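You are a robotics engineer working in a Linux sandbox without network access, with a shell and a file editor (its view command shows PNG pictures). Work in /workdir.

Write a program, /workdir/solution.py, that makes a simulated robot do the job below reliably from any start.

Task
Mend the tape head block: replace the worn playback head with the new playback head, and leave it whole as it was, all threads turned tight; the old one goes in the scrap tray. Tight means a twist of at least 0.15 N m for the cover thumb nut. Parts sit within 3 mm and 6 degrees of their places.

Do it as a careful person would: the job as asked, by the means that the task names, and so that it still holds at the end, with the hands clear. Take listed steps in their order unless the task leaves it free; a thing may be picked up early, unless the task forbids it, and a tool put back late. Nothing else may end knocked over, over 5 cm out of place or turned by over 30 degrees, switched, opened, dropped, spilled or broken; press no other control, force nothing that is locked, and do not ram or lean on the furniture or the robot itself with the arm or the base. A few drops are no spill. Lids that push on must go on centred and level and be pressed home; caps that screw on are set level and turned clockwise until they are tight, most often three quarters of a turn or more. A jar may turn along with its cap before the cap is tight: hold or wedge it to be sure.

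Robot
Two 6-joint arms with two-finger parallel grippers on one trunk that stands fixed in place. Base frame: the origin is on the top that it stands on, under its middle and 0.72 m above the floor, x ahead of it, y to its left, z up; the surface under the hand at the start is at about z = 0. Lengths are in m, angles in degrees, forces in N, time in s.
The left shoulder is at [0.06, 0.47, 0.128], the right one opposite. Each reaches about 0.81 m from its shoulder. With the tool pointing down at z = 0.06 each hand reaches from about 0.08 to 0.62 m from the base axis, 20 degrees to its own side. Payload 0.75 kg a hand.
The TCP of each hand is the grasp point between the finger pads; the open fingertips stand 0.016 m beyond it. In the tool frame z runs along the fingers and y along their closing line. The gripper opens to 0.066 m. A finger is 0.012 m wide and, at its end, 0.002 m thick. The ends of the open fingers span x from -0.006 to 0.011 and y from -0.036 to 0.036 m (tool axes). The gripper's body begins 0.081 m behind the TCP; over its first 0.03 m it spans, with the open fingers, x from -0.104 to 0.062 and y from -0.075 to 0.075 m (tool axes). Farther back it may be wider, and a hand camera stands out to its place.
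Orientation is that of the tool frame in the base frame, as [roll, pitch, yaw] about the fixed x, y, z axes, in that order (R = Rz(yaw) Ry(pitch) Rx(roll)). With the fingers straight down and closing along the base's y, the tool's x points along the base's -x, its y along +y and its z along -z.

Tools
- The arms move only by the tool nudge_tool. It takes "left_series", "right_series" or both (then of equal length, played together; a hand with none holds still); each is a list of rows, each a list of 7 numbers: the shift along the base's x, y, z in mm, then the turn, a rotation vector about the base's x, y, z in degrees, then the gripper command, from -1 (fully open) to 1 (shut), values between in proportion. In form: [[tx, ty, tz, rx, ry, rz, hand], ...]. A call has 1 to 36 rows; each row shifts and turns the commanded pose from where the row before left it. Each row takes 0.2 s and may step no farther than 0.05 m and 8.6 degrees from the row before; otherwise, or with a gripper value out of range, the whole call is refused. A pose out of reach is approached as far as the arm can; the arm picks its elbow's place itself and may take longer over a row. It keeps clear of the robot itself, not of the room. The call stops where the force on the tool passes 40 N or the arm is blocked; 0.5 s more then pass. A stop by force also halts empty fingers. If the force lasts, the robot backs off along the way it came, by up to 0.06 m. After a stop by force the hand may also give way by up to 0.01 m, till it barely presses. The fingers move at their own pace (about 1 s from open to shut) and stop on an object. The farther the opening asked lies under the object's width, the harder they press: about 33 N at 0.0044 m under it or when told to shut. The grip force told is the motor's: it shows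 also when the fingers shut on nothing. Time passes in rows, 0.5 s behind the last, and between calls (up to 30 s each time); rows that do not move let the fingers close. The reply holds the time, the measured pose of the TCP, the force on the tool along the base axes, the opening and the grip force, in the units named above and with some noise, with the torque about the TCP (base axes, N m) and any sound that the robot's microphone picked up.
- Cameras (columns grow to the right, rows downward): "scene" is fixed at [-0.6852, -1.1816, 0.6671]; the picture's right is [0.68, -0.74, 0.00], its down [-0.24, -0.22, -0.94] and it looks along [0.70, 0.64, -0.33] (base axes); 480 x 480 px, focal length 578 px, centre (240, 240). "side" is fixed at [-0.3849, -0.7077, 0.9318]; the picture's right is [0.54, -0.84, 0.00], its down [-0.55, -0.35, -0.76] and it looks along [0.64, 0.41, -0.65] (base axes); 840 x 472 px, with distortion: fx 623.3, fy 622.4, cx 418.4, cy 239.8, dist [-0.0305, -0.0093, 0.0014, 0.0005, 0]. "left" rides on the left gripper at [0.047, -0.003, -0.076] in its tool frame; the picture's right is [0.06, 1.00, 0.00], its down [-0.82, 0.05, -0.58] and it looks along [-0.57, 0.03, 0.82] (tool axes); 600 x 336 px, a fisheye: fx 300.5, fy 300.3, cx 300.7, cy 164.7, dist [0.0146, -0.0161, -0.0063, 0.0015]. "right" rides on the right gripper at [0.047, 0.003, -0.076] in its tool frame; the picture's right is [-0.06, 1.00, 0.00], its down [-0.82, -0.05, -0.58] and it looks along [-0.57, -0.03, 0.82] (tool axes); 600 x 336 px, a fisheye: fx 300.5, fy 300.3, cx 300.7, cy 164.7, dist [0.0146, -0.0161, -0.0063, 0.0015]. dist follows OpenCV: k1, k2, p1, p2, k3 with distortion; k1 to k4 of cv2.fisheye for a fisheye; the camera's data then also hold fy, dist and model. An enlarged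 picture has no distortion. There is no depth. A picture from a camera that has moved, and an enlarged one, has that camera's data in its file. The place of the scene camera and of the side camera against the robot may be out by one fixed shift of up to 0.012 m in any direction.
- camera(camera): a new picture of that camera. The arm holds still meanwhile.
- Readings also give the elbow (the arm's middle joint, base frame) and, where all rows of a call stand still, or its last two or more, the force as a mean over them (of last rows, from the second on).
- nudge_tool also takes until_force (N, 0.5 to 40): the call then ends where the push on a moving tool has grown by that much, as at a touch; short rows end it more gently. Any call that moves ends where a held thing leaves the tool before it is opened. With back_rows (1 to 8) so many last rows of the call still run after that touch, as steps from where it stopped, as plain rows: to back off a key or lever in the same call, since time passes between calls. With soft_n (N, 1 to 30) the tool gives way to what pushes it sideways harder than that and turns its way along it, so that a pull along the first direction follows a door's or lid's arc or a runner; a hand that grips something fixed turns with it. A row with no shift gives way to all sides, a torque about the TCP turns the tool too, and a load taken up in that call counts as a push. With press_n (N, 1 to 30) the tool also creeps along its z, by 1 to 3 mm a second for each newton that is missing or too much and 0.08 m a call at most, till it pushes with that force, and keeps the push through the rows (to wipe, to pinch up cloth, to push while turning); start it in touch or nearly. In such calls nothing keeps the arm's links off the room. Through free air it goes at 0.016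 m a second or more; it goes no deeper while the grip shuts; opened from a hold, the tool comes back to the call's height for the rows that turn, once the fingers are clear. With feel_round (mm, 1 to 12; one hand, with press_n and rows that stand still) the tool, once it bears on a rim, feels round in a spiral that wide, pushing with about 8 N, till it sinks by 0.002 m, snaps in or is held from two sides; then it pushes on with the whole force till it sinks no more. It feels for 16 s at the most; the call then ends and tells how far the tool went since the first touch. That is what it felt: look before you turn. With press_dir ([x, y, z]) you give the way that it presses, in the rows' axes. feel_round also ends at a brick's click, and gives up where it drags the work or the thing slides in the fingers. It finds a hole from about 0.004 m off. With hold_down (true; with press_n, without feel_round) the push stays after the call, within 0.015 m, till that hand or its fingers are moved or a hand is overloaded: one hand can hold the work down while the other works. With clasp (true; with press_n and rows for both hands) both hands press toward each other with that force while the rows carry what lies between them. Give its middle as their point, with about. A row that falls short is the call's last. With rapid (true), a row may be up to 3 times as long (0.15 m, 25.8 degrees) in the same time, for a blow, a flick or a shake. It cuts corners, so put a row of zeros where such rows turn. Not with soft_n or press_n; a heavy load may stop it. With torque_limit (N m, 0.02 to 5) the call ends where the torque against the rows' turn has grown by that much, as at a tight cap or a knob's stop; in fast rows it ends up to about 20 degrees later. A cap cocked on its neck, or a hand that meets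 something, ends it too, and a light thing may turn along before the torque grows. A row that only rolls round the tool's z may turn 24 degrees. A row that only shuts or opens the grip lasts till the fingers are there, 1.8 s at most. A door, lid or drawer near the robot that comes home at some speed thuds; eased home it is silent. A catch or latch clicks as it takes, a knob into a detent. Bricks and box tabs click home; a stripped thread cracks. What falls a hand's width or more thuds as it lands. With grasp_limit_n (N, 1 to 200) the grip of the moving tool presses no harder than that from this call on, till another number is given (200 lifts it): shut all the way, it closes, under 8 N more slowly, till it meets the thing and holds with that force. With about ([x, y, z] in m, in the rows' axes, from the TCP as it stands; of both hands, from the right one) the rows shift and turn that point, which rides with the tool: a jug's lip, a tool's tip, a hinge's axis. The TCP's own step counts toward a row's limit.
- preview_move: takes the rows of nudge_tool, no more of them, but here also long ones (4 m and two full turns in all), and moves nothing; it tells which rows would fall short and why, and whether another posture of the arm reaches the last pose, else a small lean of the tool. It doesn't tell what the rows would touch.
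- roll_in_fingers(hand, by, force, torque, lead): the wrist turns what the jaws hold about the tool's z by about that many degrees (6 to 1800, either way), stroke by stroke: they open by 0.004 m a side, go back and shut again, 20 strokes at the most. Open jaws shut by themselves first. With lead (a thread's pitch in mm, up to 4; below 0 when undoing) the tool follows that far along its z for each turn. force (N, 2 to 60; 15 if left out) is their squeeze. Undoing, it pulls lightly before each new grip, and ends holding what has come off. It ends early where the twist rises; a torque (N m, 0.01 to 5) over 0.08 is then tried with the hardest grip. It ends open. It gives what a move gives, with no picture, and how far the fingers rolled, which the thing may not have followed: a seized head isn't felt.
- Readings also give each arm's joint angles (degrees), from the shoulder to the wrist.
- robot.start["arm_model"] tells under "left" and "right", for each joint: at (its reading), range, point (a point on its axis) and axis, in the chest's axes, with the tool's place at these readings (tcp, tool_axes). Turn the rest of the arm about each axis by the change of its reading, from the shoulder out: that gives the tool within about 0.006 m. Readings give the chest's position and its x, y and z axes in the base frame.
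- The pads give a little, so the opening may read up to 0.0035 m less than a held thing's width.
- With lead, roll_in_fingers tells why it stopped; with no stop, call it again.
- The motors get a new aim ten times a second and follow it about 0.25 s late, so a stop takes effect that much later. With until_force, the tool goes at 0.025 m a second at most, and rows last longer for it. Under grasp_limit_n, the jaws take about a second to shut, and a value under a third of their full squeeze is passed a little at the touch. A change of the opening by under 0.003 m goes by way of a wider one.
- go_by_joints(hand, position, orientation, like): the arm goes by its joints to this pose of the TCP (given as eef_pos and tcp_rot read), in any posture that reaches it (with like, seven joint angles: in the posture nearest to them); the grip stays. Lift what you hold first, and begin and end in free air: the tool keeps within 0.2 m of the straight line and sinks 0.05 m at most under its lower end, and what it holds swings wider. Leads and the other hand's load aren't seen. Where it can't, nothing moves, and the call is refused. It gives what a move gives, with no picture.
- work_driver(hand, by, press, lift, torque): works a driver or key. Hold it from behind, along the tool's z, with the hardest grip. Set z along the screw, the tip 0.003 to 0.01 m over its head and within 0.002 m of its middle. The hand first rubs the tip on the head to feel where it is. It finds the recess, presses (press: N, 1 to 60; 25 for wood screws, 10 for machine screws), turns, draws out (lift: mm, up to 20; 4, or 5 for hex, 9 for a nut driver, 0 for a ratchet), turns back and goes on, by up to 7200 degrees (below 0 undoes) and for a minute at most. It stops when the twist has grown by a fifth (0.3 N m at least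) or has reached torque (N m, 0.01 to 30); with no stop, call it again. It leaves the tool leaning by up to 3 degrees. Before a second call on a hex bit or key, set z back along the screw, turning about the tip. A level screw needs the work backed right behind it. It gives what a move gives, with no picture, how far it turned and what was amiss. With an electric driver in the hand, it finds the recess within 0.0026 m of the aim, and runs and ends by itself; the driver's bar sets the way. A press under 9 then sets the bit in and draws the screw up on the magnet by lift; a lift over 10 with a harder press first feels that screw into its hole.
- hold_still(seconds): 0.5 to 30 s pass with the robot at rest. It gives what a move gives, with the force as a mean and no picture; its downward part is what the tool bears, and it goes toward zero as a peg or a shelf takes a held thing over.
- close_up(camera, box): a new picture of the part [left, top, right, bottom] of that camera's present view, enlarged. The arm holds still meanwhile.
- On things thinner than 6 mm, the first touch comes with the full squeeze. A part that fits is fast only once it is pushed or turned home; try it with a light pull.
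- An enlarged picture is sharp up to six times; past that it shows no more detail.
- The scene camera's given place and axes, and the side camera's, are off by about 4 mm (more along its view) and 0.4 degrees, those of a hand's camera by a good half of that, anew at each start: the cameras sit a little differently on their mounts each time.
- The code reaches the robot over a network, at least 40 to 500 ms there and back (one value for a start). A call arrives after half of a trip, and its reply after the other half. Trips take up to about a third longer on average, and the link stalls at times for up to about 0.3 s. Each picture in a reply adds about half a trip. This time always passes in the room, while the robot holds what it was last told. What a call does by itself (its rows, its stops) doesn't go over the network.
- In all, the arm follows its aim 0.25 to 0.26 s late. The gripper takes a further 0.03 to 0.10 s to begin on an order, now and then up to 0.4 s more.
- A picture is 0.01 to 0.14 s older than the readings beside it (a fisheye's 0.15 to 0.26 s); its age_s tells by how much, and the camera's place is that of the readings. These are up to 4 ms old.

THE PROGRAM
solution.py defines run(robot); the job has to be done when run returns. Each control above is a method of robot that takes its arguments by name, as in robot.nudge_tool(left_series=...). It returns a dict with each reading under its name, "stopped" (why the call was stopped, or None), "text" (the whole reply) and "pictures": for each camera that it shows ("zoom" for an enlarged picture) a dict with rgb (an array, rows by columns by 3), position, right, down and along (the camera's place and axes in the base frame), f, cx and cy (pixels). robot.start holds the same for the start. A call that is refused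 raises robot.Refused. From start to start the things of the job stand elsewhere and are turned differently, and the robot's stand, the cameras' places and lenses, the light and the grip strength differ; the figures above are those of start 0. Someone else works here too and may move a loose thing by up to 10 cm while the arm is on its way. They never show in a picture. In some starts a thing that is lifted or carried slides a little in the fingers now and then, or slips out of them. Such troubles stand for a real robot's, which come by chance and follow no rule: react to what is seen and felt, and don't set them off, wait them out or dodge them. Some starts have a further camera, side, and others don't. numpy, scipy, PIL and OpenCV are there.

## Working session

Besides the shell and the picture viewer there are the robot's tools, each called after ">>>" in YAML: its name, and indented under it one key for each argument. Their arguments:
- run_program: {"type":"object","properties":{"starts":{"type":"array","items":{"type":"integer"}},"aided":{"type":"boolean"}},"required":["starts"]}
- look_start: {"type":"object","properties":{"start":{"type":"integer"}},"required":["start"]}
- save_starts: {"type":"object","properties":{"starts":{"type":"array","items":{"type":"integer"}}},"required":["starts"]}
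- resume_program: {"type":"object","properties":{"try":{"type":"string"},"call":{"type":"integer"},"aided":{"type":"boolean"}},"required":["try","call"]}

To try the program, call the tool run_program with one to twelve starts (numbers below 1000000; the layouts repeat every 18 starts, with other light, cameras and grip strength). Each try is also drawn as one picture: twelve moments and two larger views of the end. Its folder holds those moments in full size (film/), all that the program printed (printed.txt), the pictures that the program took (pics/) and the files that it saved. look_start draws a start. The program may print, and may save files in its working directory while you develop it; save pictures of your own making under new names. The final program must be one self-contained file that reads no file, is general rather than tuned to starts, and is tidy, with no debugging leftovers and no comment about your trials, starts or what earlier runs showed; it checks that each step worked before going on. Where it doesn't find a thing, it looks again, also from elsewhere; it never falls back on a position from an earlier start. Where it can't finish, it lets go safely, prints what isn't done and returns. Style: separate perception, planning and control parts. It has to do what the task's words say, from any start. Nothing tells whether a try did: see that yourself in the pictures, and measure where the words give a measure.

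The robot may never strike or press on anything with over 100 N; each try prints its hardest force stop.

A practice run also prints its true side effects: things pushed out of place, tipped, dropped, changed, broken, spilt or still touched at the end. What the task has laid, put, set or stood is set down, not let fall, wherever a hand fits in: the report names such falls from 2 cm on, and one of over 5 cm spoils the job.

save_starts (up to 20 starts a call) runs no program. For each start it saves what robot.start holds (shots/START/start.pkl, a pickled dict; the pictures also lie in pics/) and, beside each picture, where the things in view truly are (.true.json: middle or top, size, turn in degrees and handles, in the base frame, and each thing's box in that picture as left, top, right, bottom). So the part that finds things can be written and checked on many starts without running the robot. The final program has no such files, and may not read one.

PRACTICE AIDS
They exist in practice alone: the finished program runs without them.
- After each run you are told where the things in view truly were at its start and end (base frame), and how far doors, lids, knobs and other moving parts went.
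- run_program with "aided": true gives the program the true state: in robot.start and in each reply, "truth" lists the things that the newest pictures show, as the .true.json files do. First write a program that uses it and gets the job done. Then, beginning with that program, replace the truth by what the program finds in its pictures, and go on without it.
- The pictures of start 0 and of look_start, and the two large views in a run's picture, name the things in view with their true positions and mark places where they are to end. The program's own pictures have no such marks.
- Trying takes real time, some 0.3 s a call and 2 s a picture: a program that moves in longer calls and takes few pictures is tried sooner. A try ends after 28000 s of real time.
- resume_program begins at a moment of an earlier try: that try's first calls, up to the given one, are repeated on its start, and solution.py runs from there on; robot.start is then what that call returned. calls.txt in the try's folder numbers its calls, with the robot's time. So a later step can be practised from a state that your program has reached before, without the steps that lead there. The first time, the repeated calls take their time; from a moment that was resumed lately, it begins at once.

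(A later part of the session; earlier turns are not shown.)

```bash
cd /workdir; cat dev/src/geom.py dev/src/shape.py dev/src/view.py dev/src/fit.py
```

```text
import numpy as np
import cv2
from scipy.spatial.transform import Rotation

MM = 0.001
UP = np.array([0.0, 0.0, 1.0])


def unit(v):
    v = np.asarray(v, float)
    return v / np.maximum(np.linalg.norm(v, axis=-1, keepdims=True), 1e-12)


def wrap(degrees):
    return (degrees + 180.0) % 360.0 - 180.0


def rot(vector):
    """Rotation matrix of a rotation vector in degrees."""
    return Rotation.from_rotvec(np.radians(np.asarray(vector, float))).as_matrix()


def rotvec(matrix):
    """Rotation vector in degrees of a rotation matrix."""
    return np.degrees(Rotation.from_matrix(matrix[:3, :3]).as_rotvec())


def frame(position=(0, 0, 0), axes=None):
    pose = np.eye(4)
    pose[:3, 3] = position
    if axes is not None:
        pose[:3, :3] = axes
    return pose


def flat(x, y, z=0.0, yaw=0.0):
    """A level frame."""
    return frame((x, y, z), rot((0, 0, yaw)))


def inv(pose):
    return frame(-pose[:3, :3].T @ pose[:3, 3], pose[:3, :3].T)


def apply(pose, points):
    return np.asarray(points, float) @ pose[:3, :3].T + pose[:3, 3]


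def yaw_of(pose):
    return float(np.degrees(np.arctan2(pose[1, 0], pose[0, 0])))


def twist(step):
    """The frame displaced by a step (shift in m, turn in radians)."""
    return frame(step[:3], Rotation.from_rotvec(step[3:]).as_matrix())


def untwist(pose):
    return np.concatenate([pose[:3, 3], Rotation.from_matrix(pose[:3, :3]).as_rotvec()])


def skew(v):
    return np.array([[0, -v[2], v[1]], [v[2], 0, -v[0]], [-v[1], v[0], 0]])


def adjoint(pose):
    """Carries a small step from the pose's own frame into its parent frame."""
    out = np.zeros((6, 6))
    out[:3, :3] = out[3:, 3:] = pose[:3, :3]
    out[:3, 3:] = skew(pose[:3, 3]) @ pose[:3, :3]
    return out


def spread(shift_mm, turn_deg):
    """Covariance of a step with these standard deviations."""
    sigma = np.concatenate([np.broadcast_to(shift_mm, 3) * MM, np.radians(np.broadcast_to(turn_deg, 3))])
    return np.diag(sigma ** 2)
class Shape:
    """A rigid thing as convex solids, which hide what is behind them, and points on its edges."""

    def __init__(self, spacing=2.0):
        self.spacing = spacing * MM
        self.solids = []
        self.edges = np.zeros((0, 15))  # point, tangent, two face normals, smooth, weight, tag
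        self.tags = ['']

    def _edge(self, a, b, normal_a, normal_b, smooth, weight, tag):
        if weight <= 0:
            return
        if tag not in self.tags:
            self.tags.append(tag)
        length = np.linalg.norm(b - a)
        count = max(1, round(length / self.spacing))
        share = min(1.0, 1.5 * length / self.spacing)
        rest = np.concatenate([(b - a) / length, normal_a, normal_b, [smooth, weight * share, self.tags.index(tag)]])
        points = a + np.outer((np.arange(count) + 0.5) / count, b - a)
        self.edges = np.vstack([self.edges, np.hstack([points, np.tile(rest, (count, 1))])])

    def prism(self, outline, bottom, top, weights=(1, 1, 1), tag=''):
        """Adds an upright prism (mm); weights tell how well its bottom, side and top edges show."""
        ring = np.asarray(outline, float) * MM
        along = np.roll(ring, -1, 0) - ring
        normals = unit(np.column_stack([along[:, 1], -along[:, 0], 0 * along[:, 0]]))
        low, high = (np.column_stack([ring, np.full(len(ring), z * MM)]) for z in (bottom, top))
        for i, normal in enumerate(normals):
            j = (i + 1) % len(ring)
            self._edge(low[i], low[j], normal, -UP, False, weights[0], tag + ' bottom')
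            self._edge(low[i], high[i], normal, normals[i - 1], normal @ normals[i - 1] > 0.9, weights[1], tag + ' side')
            self._edge(high[i], high[j], normal, UP, False, weights[2], tag + ' top')
        planes = np.vstack([normals, UP, -UP])
        offsets = np.concatenate([np.sum(normals * low, 1), [top * MM, -bottom * MM]])
        self._solid(planes, offsets, np.vstack([low, high]))
        return self

    def _solid(self, planes, offsets, corners):
        middle = (corners.min(0) + corners.max(0)) / 2
        self.solids.append((planes, offsets, middle, np.linalg.norm(corners - middle, axis=1).max(), corners))

    def mark(self, points, normal=UP, weight=1.0, closed=True, tag=''):
        """Adds a line (mm) drawn on a face."""
        points = np.asarray(points, float) * MM
        for i in range(len(points) - (not closed)):
            self._edge(points[i], points[(i + 1) % len(points)], normal, normal, False, weight, tag)
        return self

    def add(self, other, pose):
        """Adds another shape at a pose."""
        edges = other.edges.copy()
        edges[:, :3] = apply(pose, edges[:, :3])
        for k in (3, 6, 9):
            edges[:, k:k + 3] = edges[:, k:k + 3] @ pose[:3, :3].T
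        self.tags += [tag for tag in other.tags if tag not in self.tags]
        edges[:, 14] = np.array([self.tags.index(tag) for tag in other.tags])[edges[:, 14].astype(int)]
        self.edges = np.vstack([self.edges, edges])
        for planes, offsets, _, _, corners in other.solids:
            planes = planes @ pose[:3, :3].T
            self._solid(planes, offsets + planes @ pose[:3, 3], apply(pose, corners))
        return self

    def hides(self, eye, points, margin=-0.15 * MM):
        """Which of the points the solids, grown by a margin, hide from the eye."""
        hidden = np.zeros(len(points), bool)
        rays = points - eye
        directions = unit(rays)
        for planes, offsets, middle, radius, _ in self.solids:
            miss = np.linalg.norm(np.cross(directions, middle - eye), axis=1)
            near = np.flatnonzero((miss < radius + abs(margin)) & ~hidden)
            if len(near):
                rate = rays[near] @ planes.T
                rate[np.abs(rate) < 1e-12] = 1e-12
                crossing = (offsets + margin - planes @ eye) / rate
                enter = np.where(rate < 0, crossing, 0).max(1)
                leave = np.where(rate > 0, crossing, 1).min(1)
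                hidden[near[enter < np.minimum(leave, 1)]] = True
        return hidden

    def seen_from(self, eye):
        """The edge points that the shape itself leaves in view of the eye."""
        sight = unit(eye - self.edges[:, :3])
        a, b = np.sum(self.edges[:, 6:9] * sight, 1), np.sum(self.edges[:, 9:12] * sight, 1)
        shown = np.where(self.edges[:, 12] > 0, (a > 0) != (b > 0), np.maximum(a, b) > 0.03)
        edges = self.edges[shown]
        return edges[~self.hides(eye, edges[:, :3])]


def rectangle(length, width, x=0.0, y=0.0):
    return np.array([[-1, -1], [1, -1], [1, 1], [-1, 1]]) * [length / 2, width / 2] + [x, y]


def circle(diameter, x=0.0, y=0.0, sides=24):
    angles = np.arange(sides) * 2 * np.pi / sides
    return np.column_stack([np.cos(angles), np.sin(angles)]) * diameter / 2 * (1 + 3.3 / sides ** 2) + [x, y]


def at_height(outline, z):
    return np.column_stack([outline, np.full(len(outline), z)])
class View:
    """A picture with its camera."""

    def __init__(self, picture):
        self.rgb = np.ascontiguousarray(picture['rgb'][:, :, :3])
        self.size = np.array(self.rgb.shape[1::-1])
        axes = np.column_stack([picture['right'], picture['down'], picture['along']])
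        self.pose = frame(picture['position'], Rotation.from_matrix(axes).as_matrix())
        self.focal = np.array([picture['f'], picture.get('fy', picture['f'])])
        self.centre = np.array([picture['cx'], picture['cy']]) - 0.5
        self.dist = np.asarray(picture.get('dist', np.zeros(5)), float)
        self.fisheye = picture.get('model') == 'fisheye'
        self.tone = cv2.GaussianBlur(np.sqrt(self.rgb.astype(np.float32) + 8), (0, 0), 0.7)
        self.blocked = np.zeros(self.rgb.shape[:2], bool)

    def project(self, points):
        """Pixels of points given in the camera's frame."""
        points = np.asarray(points, float)
        k = self.dist
        if self.fisheye:
            radius = np.maximum(np.hypot(points[..., 0], points[..., 1]), 1e-9)
            angle = np.minimum(np.arctan2(radius, points[..., 2]), 1.45)
            bent = angle * (1 + k[0] * angle ** 2 + k[1] * angle ** 4 + k[2] * angle ** 6 + k[3] * angle ** 8)
            plane = points[..., :2] * (bent / radius)[..., None]
        else:
            plane = np.clip(points[..., :2] / np.maximum(points[..., 2:], 1e-4), -50, 50)
            x, y = plane[..., 0], plane[..., 1]
            r2 = np.minimum(x * x + y * y, 1.5)
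            plane = plane * (1 + k[0] * r2 + k[1] * r2 ** 2)[..., None] + np.stack(
                [2 * k[2] * x * y + k[3] * (r2 + 2 * x * x), k[2] * (r2 + 2 * y * y) + 2 * k[3] * x * y], -1)
        return plane * self.focal + self.centre

    def rays(self, pixels):
        """Directions, in the camera's frame, in which the pixels look."""
        plane = ((np.asarray(pixels, float).reshape(-1, 1, 2) - self.centre) / self.focal)
        if self.fisheye:
            plane = cv2.fisheye.undistortPoints(plane, np.eye(3), self.dist)
        else:
            plane = cv2.undistortPoints(plane, np.eye(3), self.dist)
        return unit(np.column_stack([plane.reshape(-1, 2), np.ones(len(plane))]))

    def shows(self, pixels, border=3):
        """Which pixels lie in the picture and clear of the fingers."""
        inside = np.all((pixels >= border) & (pixels <= self.size - 1 - border), -1)
        index = np.clip(np.rint(pixels), 0, self.size - 1).astype(int)
        return inside & ~self.blocked[index[..., 1], index[..., 0]]

    def sample(self, image, pixels):
        pixels = pixels.astype(np.float32)
        return cv2.remap(image, pixels[..., 0], pixels[..., 1], cv2.INTER_LINEAR, borderMode=cv2.BORDER_REPLICATE)
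class Trace:
    """The edges of a shape as a view would show them, with the shape at a pose in the camera's frame."""

    def __init__(self, view, shape, pose, screens=()):
        eye = inv(pose)[:3, 3]
        edges = shape.seen_from(eye)
        points = apply(pose, edges[:, :3])
        keep = (points[:, 2] > 0.01) & view.shows(view.project(points))
        edges, points = edges[keep], points[keep]
        for screen, screen_pose in screens:
            back = inv(screen_pose)
            keep = ~screen.hides(back[:3, 3], apply(back, points), margin=0.0)
            edges, points = edges[keep], points[keep]
        self.view, self.edges, self.pose = view, edges, pose
        self.pixels = view.project(points)
        along = view.project(points + 1e-4 * edges[:, 3:6] @ pose[:3, :3].T) - self.pixels
        stride = np.linalg.norm(along, axis=1) * shape.spacing / 1e-4
        self.along = unit(along)
        self.across = self.along[:, ::-1] * [1, -1]
        self.weights = edges[:, 13] * np.minimum(stride / 5.0, 1.0)
        slope = np.stack([np.sum((view.project(points + 1e-5 * axis) - self.pixels) * self.across, 1) / 1e-5
                          for axis in pose[:3, :3].T], 1)
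        self.slopes = np.hstack([slope, np.cross(edges[:, :3], slope)])

    def contrast(self, reach):
        """Edge strength from 0 to 1 at whole pixels across each edge point, from -reach to reach."""
        offsets = np.arange(-reach - 1, reach + 2)
        lines = self.pixels[:, None] + offsets[:, None] * self.across[:, None]
        taps = [self.view.sample(self.view.tone, lines + k * self.along[:, None]) for k in (-2, 0, 2)]
        profile = sum(taps) / 3
        across = np.linalg.norm(profile[:, 2:] - profile[:, :-2], axis=2) / 2
        along = np.linalg.norm(taps[2] - taps[0], axis=2)[:, 1:-1] / 4
        strength = np.maximum(across - along, 0)
        return strength * self.view.shows(lines[:, 1:-1], 1)

    def match(self, tolerance):
        """For each edge point the offset to the likeliest edge in the picture, and the trust in it."""
        reach = int(np.ceil(2.5 * tolerance)) + 2
        strength = self.contrast(reach)
        left, middle, right = strength[:, :-2], strength[:, 1:-1], strength[:, 2:]
        peak = (middle > left) & (middle >= right)
        offsets = np.arange(1 - reach, reach) + np.where(
            peak, 0.5 * (left - right) / np.minimum(left + right - 2 * middle, -1e-6), 0)
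        clear = middle ** 2 / (middle ** 2 + EDGE_CONTRAST ** 2)
        odds = peak * clear * np.exp(-0.5 * (offsets / tolerance) ** 2)
        best = (np.arange(len(odds)), odds.argmax(1))
        return offsets[best], odds[best] ** 2 / (odds.sum(1) + 1e-6)


EDGE_CONTRAST = 0.25


class Fit:
    """A pose, its covariance in its own frame, and how much of the shape the picture bears out."""

    def __init__(self, pose, information, covariance, support, count):
        self.pose, self.information, self.covariance = pose, information, covariance
        self.support, self.count = support, count


def refine(view, shape, guess, prior, screens=(), tolerances=(5, 3.5, 2.5, 1.8, 1.2, 1.0, 1.0), start=None):
    """Draws the shape's edges onto those in the picture, from a guess with a prior covariance."""
    pose = guess if start is None else start
    stiffness = np.linalg.inv(prior)
    information, support, count = np.zeros((6, 6)), 0.0, 0.0
    for tolerance in tolerances:
        trace = Trace(view, shape, pose, screens)
        count = trace.weights.sum()
        if len(trace.weights) < 6:
            return Fit(pose, np.zeros((6, 6)), prior, 0.0, 0.0)
        offsets, trust = trace.match(tolerance)
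        support = float(trust @ trace.weights / count)
        pull = untwist(inv(pose) @ guess)
        step = np.zeros(6)
        for _ in range(3):
            misfit = (offsets - trace.slopes @ step) / tolerance
            weights = trust * trace.weights / (1 + misfit ** 2) / (4 * tolerance ** 2)
            information = trace.slopes.T @ (trace.slopes * weights[:, None])
            step = np.linalg.solve(information + stiffness, trace.slopes.T @ (weights * offsets) + stiffness @ pull)
        pose = pose @ twist(step)
    return Fit(pose, information, np.linalg.inv(information + stiffness), support, count)


def search(view, shape, guess, prior, screens=(), tries=3, seed=0):
    """Like refine, but first looks through the whole spread of the prior for the best starts."""
    trace = Trace(view, shape, guess, screens)
    if len(trace.weights) < 6:
        return Fit(guess, np.zeros((6, 6)), prior, 0.0, 0.0)
    root = np.linalg.cholesky(prior)
    slopes = trace.slopes @ root
    wander = np.sqrt(np.average(np.sum(slopes ** 2, 1), weights=trace.weights))
    if wander < 2.0:
        return refine(view, shape, guess, prior, screens, (3, 2, 1.4, 1.0, 1.0))
    reach = int(min(3.5 * wander, 120)) + 4
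    strength = trace.contrast(reach)
    clear = strength ** 2 / (strength ** 2 + EDGE_CONTRAST ** 2)
    clear = np.maximum(clear - cv2.blur(clear, (21, 1)), 0).astype(np.float32)
    chosen = np.arange(0, len(clear), max(1, len(clear) // 350))
    clear, slopes, weights = clear[chosen], slopes[chosen], trace.weights[chosen] / trace.weights[chosen].sum()
    rng = np.random.default_rng(seed)
    pool, blur = rng.normal(size=(4000, 6)) * 1.2, max(wander / 4, 1.5)
    gram = slopes.T @ (slopes * weights[:, None])
    while True:
        field = cv2.GaussianBlur(clear, (0, 0), sigmaX=blur, sigmaY=1e-3) * blur
        index = np.clip(np.rint(pool @ slopes.T).astype(int) + reach, 0, 2 * reach)
        scores = field[np.arange(len(field)), index] @ weights - 0.002 * np.sum(pool ** 2, 1)
        best = []
        for k in np.argsort(-scores)[:600]:
            if all((pool[k] - other) @ gram @ (pool[k] - other) > max(blur, 2.5) ** 2 for other in best):
                best.append(pool[k])
                if len(best) == 12:
                    break
        if blur <= 1.5:
            break
        jitter = np.linalg.cholesky(np.linalg.inv(gram * 3 / blur ** 2 + np.eye(6)))
        pool = np.vstack([best] + [centre + rng.normal(size=(200, 6)) @ jitter.T for centre in best])
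        blur = max(blur / 1.6, 1.5)
    fits = [refine(view, shape, guess, prior, screens, start=guess @ twist(root @ draw)) for draw in best[:tries]]
    return max(fits, key=lambda fit: fit.support)
```

```bash
cd /workdir; cat dev/src/kin.py dev/src/models.py dev/src/world.py dev/src/plan.py
```

```text
class Chain:
    """The kinematics of one arm, from the robot's own description of it."""
    JOINTS = [0, 1, 3, 4, 5, 6]

    def __init__(self, model, chest):
        self.rest, self.limits, points, axes = (np.array(model[key], float)[self.JOINTS]
                                                for key in ('at', 'range', 'point', 'axis'))
        self.points, self.axes = points + chest, unit(axes)
        tool_axes = Rotation.from_matrix(np.array(model['tool_axes']).T).as_matrix()
        self.tool = frame(np.array(model['tcp']) + chest, tool_axes)
        self.points[5], self.axes[5] = self.tool[:3, 3], self.tool[:3, 2] * np.sign(self.axes[5] @ self.tool[:3, 2])
        self.shoulder = self.points[1]

    def forward(self, angles):
        """The tool's pose, and a point on each joint's axis and its direction."""
        carried, points, axes = np.eye(4), [], []
        for point, axis, turn in zip(self.points, self.axes, angles - self.rest):
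            points.append(apply(carried, point))
            axes.append(carried[:3, :3] @ axis)
            spin = rot(axis * turn)
            carried = carried @ frame(point - spin @ point, spin)
        return carried @ self.tool, np.array(points), np.array(axes)

    def jacobian(self, angles):
        """The tool's step, in its own frame, for a radian of each joint."""
        tool, points, axes = self.forward(angles)
        axes_of_tool = tool[:3, :3]
        return np.hstack([np.cross(axes, tool[:3, 3] - points) @ axes_of_tool, axes @ axes_of_tool]).T

    def solve(self, pose, near):
        """Joint angles for a pose, starting from angles near them; None if they do not settle."""
        angles = np.array(near, float)
        for _ in range(25):
            error = untwist(inv(self.forward(angles)[0]) @ pose)
            if np.abs(error).max() < 2e-6:
                return angles
            jacobian = self.jacobian(angles)
            step = np.degrees(np.linalg.solve(jacobian.T @ jacobian + 1e-6 * np.eye(6), jacobian.T @ error))
            angles += step * min(1.0, 25 / np.abs(step).max())
        return None

    def reach(self, pose, margin=2.0):
        """Joint angles for a pose with the elbow up; None if it lies beyond the joints' ranges."""
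        wrist = apply(pose @ inv(self.tool), self.points[4])
        bearing = [np.degrees(np.arctan2(*(point - self.shoulder)[1::-1])) for point in (wrist, self.points[4])]
        angles = np.array([self.rest[0] + wrap(bearing[0] - bearing[1]) * self.axes[0, 2], 20, 80, 0, 80, 0])
        tool, _, axes = self.forward(angles)
        angles[5] = yaw_of(inv(tool) @ pose) * axes[5] @ tool[:3, 2]
        angles = self.solve(pose, angles)
        if angles is None:
            return None
        angles = wrap(angles)
        inside = np.all((angles > self.limits[:, 0] + margin) & (angles < self.limits[:, 1] - margin))
        return angles if inside else None
STUDS = (-88.0, 88.0)
PLAY = 48.0


def plate_shape():
    """The head block without the parts that come off."""
    shape = Shape(2.5).prism(rectangle(209.2, 119.1), 4.3, 15.8, (0.5, 0.5, 1), 'plate')
    for sx in (-1, 1):
        for sy in (-1, 1):
            shape.mark(at_height(circle(5.2, sx * 96.3, sy * 51.2, 12), 17.2), tag='screw')
        shape.prism(circle(20, sx * 80, -41), 41.3, 43.3, (0, 0, 1), 'guide')
        shape.mark(at_height(circle(8.45, sx * 80, -41, 12), 43.3), tag='guide hole')
        shape.prism(circle(16, sx * 80, -41), 17, 41.3, (0, 0, 0))
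        shape.prism(circle(14, sx * 88, 0), 17, 58, (0, 0.5, 0), 'post')
    return shape


def cover_shape():
    shape = Shape(2.5).prism(rectangle(200, 47.7), 0.45, 4, (1, 1, 1), 'cover')
    return shape.prism(rectangle(54.5, 14.5), 4, 17.9, (0.5, 0.5, 0.5), 'handle')


def nut_shape():
    shape = Shape(2.0).prism(circle(20.6), 0.4, 15.2, (0.5, 0.5, 0.5), 'nut')
    return shape.mark(at_height(circle(6.7, sides=12), 15.2), tag='nut hole')


def shield_shape():
    return Shape(2.0).prism(rectangle(31, 31), 0.8, 39, (0.5, 0.5, 0.5), 'shield')


def finger_shape(gap):
    """The outline of the fingertips as the hand's camera sees it, in the tool's frame."""
    shape, facing = Shape(1.5), unit([0.57, 0, -0.82])
    for side in (-1, 1):
        def spot(x, out, z):
            return x, side * (gap / MM / 2 + out), z
        shape.mark([spot(9.1, 0, 15.5), spot(-1.05, 0, 14.9), spot(-15.5, 3.9, -27.3)], facing, closed=False)
        shape.mark([spot(9.1, 1.1, 15.5), spot(14.7, 13.3, -12.6)], facing, closed=False)
    return shape


FINGER_PIECES = (
    ((9.1, 0, 15.5), (-1.05, 0, 14.9), (9.1, 1.1, 15.5), (-27.5, 7.1, -62), (20, 25, -39), (21.5, 4.5, -44)),
    ((21.5, 4.5, -44), (27, 5, -50), (27.5, 70, -50), (-27.5, 7.1, -62), (-10, 70, -70), (25, 5, -66)),
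)


def finger_mask(view, tool_in_camera, gap):
    """Which pixels the fingers cover."""
    mask = np.zeros(view.rgb.shape[:2], np.uint8)
    for side in (-1, 1):
        for piece in FINGER_PIECES:
            corners = (np.array(piece) * MM + [0, gap / 2, 0]) * [1, side, 1]
            steps = np.linspace(0, 1, 8)[:, None, None, None]
            points = apply(tool_in_camera, (corners * steps + corners[:, None] * (1 - steps)).reshape(-1, 3))
            pixels = view.project(points[points[:, 2] > 0.004])
            cv2.fillConvexPoly(mask, cv2.convexHull(np.rint(np.clip(pixels, -4000, 4000)).astype(np.int32)), 1)
    reach = 2 * int(2 + view.focal[0] / 200) + 1
    return cv2.dilate(mask, cv2.getStructuringElement(cv2.MORPH_ELLIPSE, (reach, reach))) > 0
class World:
    """A Kalman filter over the errors of the arms and cameras and the poses of the things."""

    def __init__(self):
        self.values, self.slots = {}, {}
        self.covariance = np.zeros((0, 0))

    def __getitem__(self, name):
        return self.values[name]

    def __contains__(self, name):
        return name in self.values

    def declare(self, name, value, covariance):
        """Takes in a pose or a vector, forgetting what was known of it."""
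        if name not in self.slots:
            size = len(self.covariance)
            self.slots[name] = slice(size, size + len(covariance))
            self.covariance = np.pad(self.covariance, (0, len(covariance)))
        slot = self.slots[name]
        self.values[name] = value
        self.covariance[slot, :] = self.covariance[:, slot] = 0
        self.covariance[slot, slot] = covariance

    def loosen(self, name, covariance):
        self.covariance[self.slots[name], self.slots[name]] += covariance

    def _matrix(self, slopes):
        matrix = np.zeros((6, len(self.covariance)))
        for name, slope in slopes.items():
            matrix[:, self.slots[name]] += slope
        return matrix

    def expect(self, model):
        """The pose that a model of a measurement predicts, and its covariance."""
        pose, slopes = model(self.values)
        matrix = self._matrix(slopes)
        return pose, matrix @ self.covariance @ matrix.T

    def learn(self, model, measured, noise):
        """Takes in a measured pose."""
        values, change = self.values, np.zeros(len(self.covariance))
        for _ in range(3):
            pose, slopes = model(values)
            matrix = self._matrix(slopes)
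            gain = np.linalg.solve(matrix @ self.covariance @ matrix.T + noise, matrix @ self.covariance).T
            change = gain @ (untwist(inv(pose) @ measured) + matrix @ change)
            values = {name: value @ twist(change[self.slots[name]]) if value.ndim == 2
                      else value + change[self.slots[name]] for name, value in self.values.items()}
        rest = np.eye(len(change)) - gain @ matrix
        self.values, self.covariance = values, rest @ self.covariance @ rest.T + gain @ noise @ gain.T


class Limb:
    """Where an arm and its camera truly are, given what the motors read."""

    def __init__(self, side, start, world):
        self.side, self.world = side, world
        self.chain = Chain(start['arm_model'][side], np.array(start['chest position']))
        self.joints, self.mount = side + ' joints', side + ' mount'
        world.declare(self.joints, np.zeros(8), np.diag(np.radians([2, 2, 2, 2, 2, 2, 4, 4]) ** 2))
        world.declare(self.mount, inv(tool_reading(start, side)) @ View(start['pictures'][side]).pose, spread(2.2, 0.25))

    def levers(self, angles):
        """The lever of the hand's weight about each joint."""
        tool, points, axes = self.chain.forward(angles)
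        return np.sum(np.cross(tool[:3, 3] - 0.09 * tool[:3, 2] - points, -UP) * axes, 1)

    def error_slopes(self, angles):
        """How each joint's error grows with its offset and with the give of shoulder and elbow under weight."""
        return np.hstack([np.eye(6), np.diag(self.levers(angles))[:, 1:3]])

    def true_angles(self, angles, values=None):
        return angles + np.degrees(self.error_slopes(angles) @ (values or self.world.values)[self.joints])

    def tool(self, angles):
        return self.chain.forward(self.true_angles(angles))[0]

    def angles_for(self, pose):
        """The readings at which the tool truly has this pose; None if it is out of reach."""
        true = self.chain.reach(pose)
        if true is None:
            return None
        angles = true
        for _ in range(3):
            angles = angles + true - self.true_angles(angles)
        return angles

    def sight_of(self, name, angles):
        """The model of a thing's pose in the camera's frame."""
        def model(values):
            true = self.true_angles(angles, values)
            in_tool = inv(self.chain.forward(true)[0]) @ values[name]
            in_camera = inv(values[self.mount]) @ in_tool
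            joints = -adjoint(inv(in_tool)) @ self.chain.jacobian(true) @ self.error_slopes(angles)
            return in_camera, {name: np.eye(6), self.mount: -adjoint(inv(in_camera)), self.joints: joints}
        return model

    def sight_of_fingers(self, values):
        return inv(values[self.mount]), {self.mount: -adjoint(values[self.mount])}


def tool_reading(reply, side):
    axes = Rotation.from_euler('xyz', reply[side + '_tcp_rot'], degrees=True).as_matrix()
    return frame(reply[side + '_eef_pos'], axes)
def hand_pose(position, heading, lean=0.0):
    """The tool pointing down, its camera looking along the heading; a lean tips the fingers that way."""
    return frame(position, rot((0, 0, heading)) @ rot((0, -lean, 0)) @ np.diag([-1.0, 1.0, -1.0]))


def raised(pose, height):
    return frame(pose[:3, 3] + height * UP, pose[:3, :3])


def hoist(limb, angles, height):
    """Joint angles with the tool straight above, at the height or as near to it as the arm reaches."""
    pose = limb.tool(angles)
    for rise in np.arange(height - pose[2, 3], 0, -0.005):
        lifted = limb.angles_for(raised(pose, rise))
        if lifted is not None:
            return lifted
    return angles


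def joint_track(limb, start, goal, level=False, pace=0.036):
    """Joint angles in steps that fit a row; a level track keeps the tool from dipping."""
    ends = [limb.tool(angles) for angles in (start, goal)]
    probe = [limb.chain.forward(start + (goal - start) * k / 6)[0] for k in range(7)]
    moves = np.array([untwist(inv(a) @ b) for a, b in zip(probe, probe[1:])])
    count = int(1 + 6 * max(np.linalg.norm(moves[:, :3], axis=1).max() / pace,
                            np.degrees(np.linalg.norm(moves[:, 3:], axis=1).max()) / 8))
    track = []
    for share in np.arange(1, count + 1) / count:
        angles = start + (goal - start) * share
        dip = ends[0][2, 3] * (1 - share) + ends[1][2, 3] * share - limb.tool(angles)[2, 3]
        if level and dip > MM:
            lifted = limb.chain.solve(raised(limb.chain.forward(angles)[0], dip), angles)
            angles = angles if lifted is None else lifted
        track.append(angles)
    return track


def route(limb, start, goal, height):
    """Up to the height, across, and down to the goal."""
    over_start, over_goal = hoist(limb, start, height), hoist(limb, goal, height)
    track = joint_track(limb, start, over_start, pace=0.025) if over_start is not start else []
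    track += joint_track(limb, over_start, over_goal, level=True)
    return track + (joint_track(limb, over_goal, goal, pace=0.02) if over_goal is not goal else [])
```

```bash
cd /workdir; cat dev/src/arm.py dev/xbase.py dev/lib.py
```

```text
class Trouble(Exception):
    """A step did not work out."""


class Link:
    """The robot's controls, with its newest readings."""

    def __init__(self, robot):
        self.robot, self.readings = robot, robot.start

    def call(self, control, **arguments):
        try:
            reply = getattr(self.robot, control)(**arguments)
        except self.robot.Refused as refusal:
            raise Trouble(f'{control} was refused: {refusal}')
        if 'time' in reply:
            self.readings = reply
        return reply


class Arm:
    """Moves one arm to true poses, making up for the sag and the friction of its joints."""
    FRICTION = np.array([0.15, 1.05, 0.4, 0.1, 0.2, 0.15])  # degrees by which a turning joint trails its command
    DROOP = np.array([0.0, -2.7, -1.5, 0.0, 0.0, 0.0])  # degrees for each metre of lever
    SMALLEST_STEP = np.array([0.07, 0.13, 0.13, 0.05, 0.05, 0.12])
    OPEN = 66 * MM

    def __init__(self, link, limb):
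        self.link, self.limb, self.chain, self.side = link, limb, limb.chain, limb.side
        self.aim, self.aim_known = tool_reading(link.readings, self.side), False
        self.opening = self.OPEN
        self.leads = np.array([-self.FRICTION, self.FRICTION])

    @property
    def angles(self):
        near = np.array(self.link.readings[self.side + '_joint angles'])[Chain.JOINTS]
        angles = self.chain.solve(tool_reading(self.link.readings, self.side), near)
        return near if angles is None or np.abs(angles - near).max() > 3 else angles

    @property
    def pose(self):
        return self.limb.tool(self.angles)

    @property
    def gap(self):
        return self.link.readings[self.side + '_finger_gap']

    def command_for(self, angles, way=0):
        """The command that holds the joints at these angles, or drives them there the given way (-1, 0, 1)."""
        lead = self.leads.mean(0) + way * (self.leads[1] - self.leads[0]) / 2
        return angles + self.DROOP * self.limb.levers(angles) + lead

    def send(self, steps, **options):
        """Plays (joint command, opening) steps, one a row; gives the reason if it was stopped."""
        rows, aims, aim = [], [], self.aim
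        for command, opening in steps:
            move = untwist(inv(aim) @ self.chain.forward(command)[0])
            rolls = np.linalg.norm(move[:3]) < 0.02 * MM and np.linalg.norm(move[3:5]) < 1e-4
            if rolls:
                move[:5] = 0
            count = int(1 + max(np.linalg.norm(move[:3]) / 0.049, np.degrees(np.linalg.norm(move[3:])) / (23.9 if rolls else 8.5)))
            shift, turn = aim[:3, :3] @ move[:3] / count, np.degrees(aim[:3, :3] @ move[3:]) / count
            for _ in range(count):
                aim = frame(aim[:3, 3] + shift, rot(turn) @ aim[:3, :3])
                rows.append([*map(float, shift / MM), *map(float, turn), float(np.clip(1 - 2 * opening / self.OPEN, -1, 1))])
                aims.append(aim)
            self.opening = opening
        for first in range(0, len(rows), 36):
            reply = self.link.call('nudge_tool', **{self.side + '_series': rows[first:first + 36]}, **options)
            if reply['stopped']:
                self.aim, self.aim_known = tool_reading(reply, self.side), False
                return reply['stopped']
            self.aim = aims[first:first + 36][-1]
        return None

    def find_aim(self):
        """Makes the commanded pose known again, as it is not at the start or after a stop. Needs free air."""
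        if not self.aim_known:
            aim = self.chain.forward(self.command_for(self.angles))[0]
            self.link.call('go_by_joints', hand=self.side, position=aim[:3, 3].tolist(),
                           orientation=Rotation.from_matrix(aim[:3, :3]).as_euler('xyz', degrees=True).tolist(),
                           like=self.link.readings[self.side + '_joint angles'])
            self.aim, self.aim_known = aim, True

    def follow(self, track, rest=True, **options):
        """Goes through joint angles, one set a row."""
        steps, previous, way = [], self.angles, np.zeros(6)
        for angles in track:
            way = np.where(np.abs(angles - previous) > 0.02, np.sign(angles - previous), way)
            steps.append((self.command_for(angles, way), self.opening))
            previous = angles
        steps += [steps[-1], (self.command_for(previous), self.opening)] if rest else []
        return self.send(steps, **options)

    def solve(self, pose):
        angles = self.limb.angles_for(pose)
        if angles is None:
            raise Trouble(f'the {self.side} arm does not reach {np.round(pose[:3, 3], 3)}')
        return angles

    def line_to(self, pose, pace):
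        """Joint angles along the straight way to a pose."""
        start = self.pose
        move = untwist(inv(start) @ pose)
        count = int(1 + max(np.linalg.norm(move[:3]) / pace, np.degrees(np.linalg.norm(move[3:])) / 6))
        return [self.solve(start @ twist(move * k / count)) for k in range(1, count + 1)]

    def slide(self, pose, pace=6 * MM):
        """Goes straight to a pose nearby."""
        stopped = self.follow(self.line_to(pose, pace))
        if stopped:
            raise Trouble(stopped)

    def touch(self, pose, force=6.0, pace=3 * MM):
        """Goes straight toward a pose; tells whether something stopped the tool on the way."""
        track = self.line_to(pose, pace)
        lead_in = self.command_for(self.angles, np.sign(track[-1] - self.angles) * 0.8)
        self.send([(lead_in, self.opening)])
        return self.follow(track + track[-1:], rest=False, until_force=force) is not None

    def swing(self, track):
        """Goes along a planned track in free air."""
        self.find_aim()
        self.leads = (self.leads + [-self.FRICTION, self.FRICTION]) / 2
        stopped = self.follow(track)
        if stopped:
            raise Trouble(stopped)

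    def settle(self, pose, across=0.5 * MM, along=1.0 * MM, tries=8):
        """Edges the joints on till the tool rests at a pose; the wrist makes up for what the big joints miss."""
        scale = np.concatenate([[across, across, along], np.radians([0.7, 0.7, 0.4]) * max(1, across / (0.5 * MM))])
        for _ in range(tries):
            angles = self.angles
            miss = untwist(inv(self.limb.tool(angles)) @ pose) / scale
            if max(np.linalg.norm(miss[:2]), np.abs(miss[2:]).max()) < 1:
                return True
            slopes = np.radians(self.chain.jacobian(angles)) / scale[:, None]
            active = np.ones(6, bool)
            for joints in (slice(0, 3), slice(0, 6), slice(0, 0)):
                step = np.linalg.lstsq(slopes * active, miss, rcond=None)[0]
                active[joints] &= np.abs(step[joints]) > self.SMALLEST_STEP[joints]
            way, goal = np.sign(step) * active, angles + step
            if self.send([(self.command_for(goal, way), self.opening)] * 2 + [(self.command_for(goal), self.opening)]):
                return False
            short = np.clip(goal - self.angles, -0.5, 0.5)
            for joint in np.flatnonzero(active):
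                self.leads[int(way[joint] > 0), joint] += 0.8 * short[joint]
            self.leads = np.clip(self.leads, [-self.FRICTION - 0.9, self.FRICTION - 0.9], [0.9 - self.FRICTION, 0.9 + self.FRICTION])
        return False

    def set_fingers(self, opening, **options):
        """Opens or shuts the fingers and waits for them."""
        self.opening = opening
        row = [0.0] * 6 + [float(np.clip(1 - 2 * opening / self.OPEN, -1, 1))]
        self.link.call('nudge_tool', **{self.side + '_series': [row]}, **options)

    def strokes(self, centre, start, turn, opening, count, **options):
        """Turns what lies between the fingers by strokes of the last joint, coming back open each time."""
        def at(roll):
            return np.append(centre[:5], roll)
        rolls = start + np.linspace(0, turn, int(abs(turn) / 23.5) + 2)
        steps = [(at(start), 0.0)] + [(at(roll), 0.0) for roll in rolls[1:]]
        steps += [(at(roll), opening) for roll in rolls[::-1]]
        return self.send(steps * count, **options)
import pickle, time
np.set_printoptions(precision=2, suppress=True, linewidth=200)
LOG=[]
class Rec:
    def __init__(s,r): s.r=r; s.start=r.start; s.Refused=r.Refused
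    def __getattr__(s,name):
        def f(**k):
            t=time.time(); r=getattr(s.r,name)(**k)
            LOG.append((name,dict(k,wall=time.time()-t),{a:(b if a!='pictures' else {c:{e:f for e,f in d.items() if e!='rgb'} for c,d in b.items()}) for a,b in r.items()})); return r
        return f
class X:
    def __init__(s, robot):
        s.link=Link(Rec(robot)); s.w=World(); s.start=robot.start
        s.arms={h:Arm(s.link,Limb(h,robot.start,s.w)) for h in ('left','right')}
        s.seen={h:None for h in s.arms}; s.fit=[]; s.parts={'nut0':1,'nut1':1,'cover':1,'shield':1}
    def save(s): pickle.dump(LOG,open('log.pkl','wb')); pickle.dump(s.fit,open('fits.pkl','wb'))
    def show(s,a,tag=''):
        l=s.link.readings; h=a.side; T=inv(s.w['block'])@a.pose
        print(f"#{len(LOG)} {tag} t={l['time']} inblock={T[:3,3]*1000} tilt={np.degrees(T[:2,2])} lag={a.chain.solve(a.aim,a.angles)-a.angles} F={l[h+'_contact_force']} T={l[h+'_wrist_torque']} gap={l[h+'_finger_gap']} gf={l[h+'_grasp_force']} stop={l['stopped'] and l['stopped'][:60]}")
    def travel(s,a,T,z=0.14): a.swing(route(a.limb,a.angles,a.solve(T),z))
    def park(s,a):
        q=a.solve(hand_pose([0.26,0.45*(1 if a.side=='left' else -1),0.30],0)); m=q.copy(); m[[0,5]]=a.angles[[0,5]]
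        a.swing(joint_track(a.limb,a.angles,m)+joint_track(a.limb,m,q))
    def view(s,a,box=(100,0,500,336)):
        v=View(s.link.call('close_up',camera=a.side,box=list(box))['pictures']['zoom'])
        v.blocked=finger_mask(v,inv(s.w[a.limb.mount]),a.gap)
        s.fit.append(dict(n=len(LOG),side=a.side,cam=a.pose@s.w[a.limb.mount],mount=s.w[a.limb.mount],gap=a.gap,parts=dict(s.parts),block=s.w['block']))
        return v
    def fingers(s,a,v):
        L=a.limb; b=v.blocked; v.blocked=b*False
        g,C=s.w.expect(L.sight_of_fingers); f=search(v,finger_shape(a.gap),g,C*2+spread(0.3,0.02)); v.blocked=b
        s.w.learn(L.sight_of_fingers,f.pose,f.covariance+spread(0.2,0.05)); print('fingers',round(f.support,2),s.w[L.mount][:3,3]*1000)
    def shape(s):
        S=plate_shape()
        if s.parts['cover']: S.add(cover_shape(),frame((0,0,0.058)))
        if s.parts['shield']: S.add(shield_shape(),frame((PLAY*MM,0,0.017)))
        for k in (0,1):
            if s.parts[f'nut{k}']: S.add(nut_shape(),frame((STUDS[k]*MM,0,0.062)))
        return S
    def block(s,a,v=None,loose=0.3):
        L=a.limb; h=a.side; v=v or s.view(a); q=a.angles
        if s.seen[h] is not None: s.w.loosen(L.joints,np.diag(np.r_[np.radians(0.008)**2*np.abs(q-s.seen[h]),0,0]))
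        s.seen[h]=q; s.w.loosen('block',spread((loose,loose,0),(0,0,loose/3)))
        m=L.sight_of('block',q); g,C=s.w.expect(m)
        f=search(v,s.shape(),g,C*2+spread(1,0.3)); e=untwist(inv(g)@f.pose)
        if f.support>0.5: s.w.learn(m,f.pose,f.covariance+spread(0.1,0.03))
        s.fit[-1].update(fit=f.pose,cam=a.pose@s.w[a.limb.mount],block=s.w['block'])
        print(f'#{len(LOG)} block sup={f.support:.2f} n={f.count:.0f} innov={e[:3]*1000} {np.degrees(e[3:])} -> {s.w["block"][:3,3]*1000} {yaw_of(s.w["block"]):.1f}')
        return f
    def at(s,x,y,z,heading=90,lean=0): return s.w['block']@hand_pose(np.array([x,y,z])*MM,heading,lean)
    def tr(s,*names):
        for t in LOG[-1][2]['truth']:
            if t['name'] in names: print('   ',t['name'],apply(inv(s.w['block']),t['centre'])*1000,wrap(t['yaw']-yaw_of(s.w['block'])))
    def settle(s,a,T,**k):
        n=len(LOG); ok=a.settle(T,**k); e=untwist(inv(a.pose)@T); print('   settle',ok,len(LOG)-n,e[:3]*1000,np.degrees(e[3:]),'leads',a.leads.ravel())
    def begin(s,a):
        pl=[t for t in s.start['truth'] if t['name']=='head block plate'][0]
        s.w.declare('block',flat(*pl['centre'][:2],0,pl['yaw']),spread((4,4,0.3),(0.05,0.05,1.5)))
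        for b in s.arms.values():
            if b is not a: s.park(b)
        s.travel(a,s.at(0,45,170),0.22); v=s.view(a); s.fingers(a,v); s.block(a,v)
        s.travel(a,s.at(50,35,140,130)); s.block(a)
    def put(s,a,xy,z,heading,gap):
        T=hand_pose([*xy,z*MM],heading); s.travel(a,raised(T,0.012))
        r=a.touch(raised(T,-0.008)); print('put',r,a.pose[:3,3]*1000,s.link.readings[a.side+'_contact_force'])
        a.set_fingers(gap*MM); a.slide(raised(a.pose,0.06),0.015)
class Replay:
    """plays back the first n logged replies, then goes on with the robot"""
    def __init__(s,robot,run,n,start):
        import glob
        from PIL import Image
        s.r=robot; s.Refused=robot.Refused; s.start=pickle.load(open(f'/workdir/shots/{start}/start.pkl','rb'))
        s.log=pickle.load(open(f'/workdir/runs/{run}/log.pkl','rb'))[:n]
        s.start['truth']=s.log[0][2]['truth'] if 'truth' not in s.start else s.start['truth']
        files=sorted((f for f in glob.glob(f'/workdir/runs/{run}/pics/*.png') if '/000_' not in f),key=lambda f:int(f.split('/')[-1].split('_')[0]))
        for name,a,r in s.log:
            for p in r.get('pictures',{}).values(): p['rgb']=np.array(Image.open(files.pop(0)).convert('RGB'))
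    def __getattr__(s,name):
        def f(**k):
            if s.log:
                n,a,r=s.log.pop(0); assert n==name,(n,name); return r
            return getattr(s.r,name)(**k)
        return f
import json, glob, pickle, os, sys, time
from PIL import Image
_here=os.path.dirname(os.path.abspath(__file__))
for _n in open(_here+'/parts.txt').read().split():
    exec(compile(open(f'{_here}/src/{_n}.py').read(), f'{_here}/src/{_n}.py','exec'))
np.set_printoptions(precision=2, suppress=True, linewidth=200)
def loadpic(f):
    d=json.load(open(f[:-4]+'.json')); d['rgb']=np.array(Image.open(f).convert('RGB')); return d
def draw(view, items, scale=1.5, img=None):
    im=cv2.resize(view.rgb if img is None else img,None,fx=scale,fy=scale,interpolation=cv2.INTER_CUBIC)
    for it in items:
        shape,pose,col=it[:3]
        t=Trace(view,shape,pose,it[3] if len(it)>3 else ())
        for p in t.pixels:
            q=((p+0.5)*scale-0.5)*16
            cv2.circle(im,(int(q[0]),int(q[1])),10,col,-1,cv2.LINE_AA,4)
    return im
def tile(ims,out,cols=3):
    H=max(i.shape[0] for i in ims);W=max(i.shape[1] for i in ims)
    rows=(len(ims)+cols-1)//cols; M=np.zeros((H*rows,W*cols,3),np.uint8)
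    for k,i in enumerate(ims): M[(k//cols)*H:(k//cols)*H+i.shape[0],(k%cols)*W:(k%cols)*W+i.shape[1]]=i
    Image.fromarray(M).save(out)
def loadrun(d):
    """list of (name, args, reply) with pictures' rgb put back"""
    log=pickle.load(open(d+'/log.pkl','rb'))
    files=sorted(f for f in glob.glob(d+'/pics/*.png') if not os.path.basename(f).startswith('000'))
    files.sort(key=lambda f:int(os.path.basename(f).split('_')[0]))
    k=0
    for name,args,r in log:
        for c,p in r.get('pictures',{}).items():
            p['file']=files[k]; k+=1
    return log
def getpic(r):
    p=list(r['pictures'].values())[0]; p=dict(p); p['rgb']=np.array(Image.open(p['file']).convert('RGB')); return p
```

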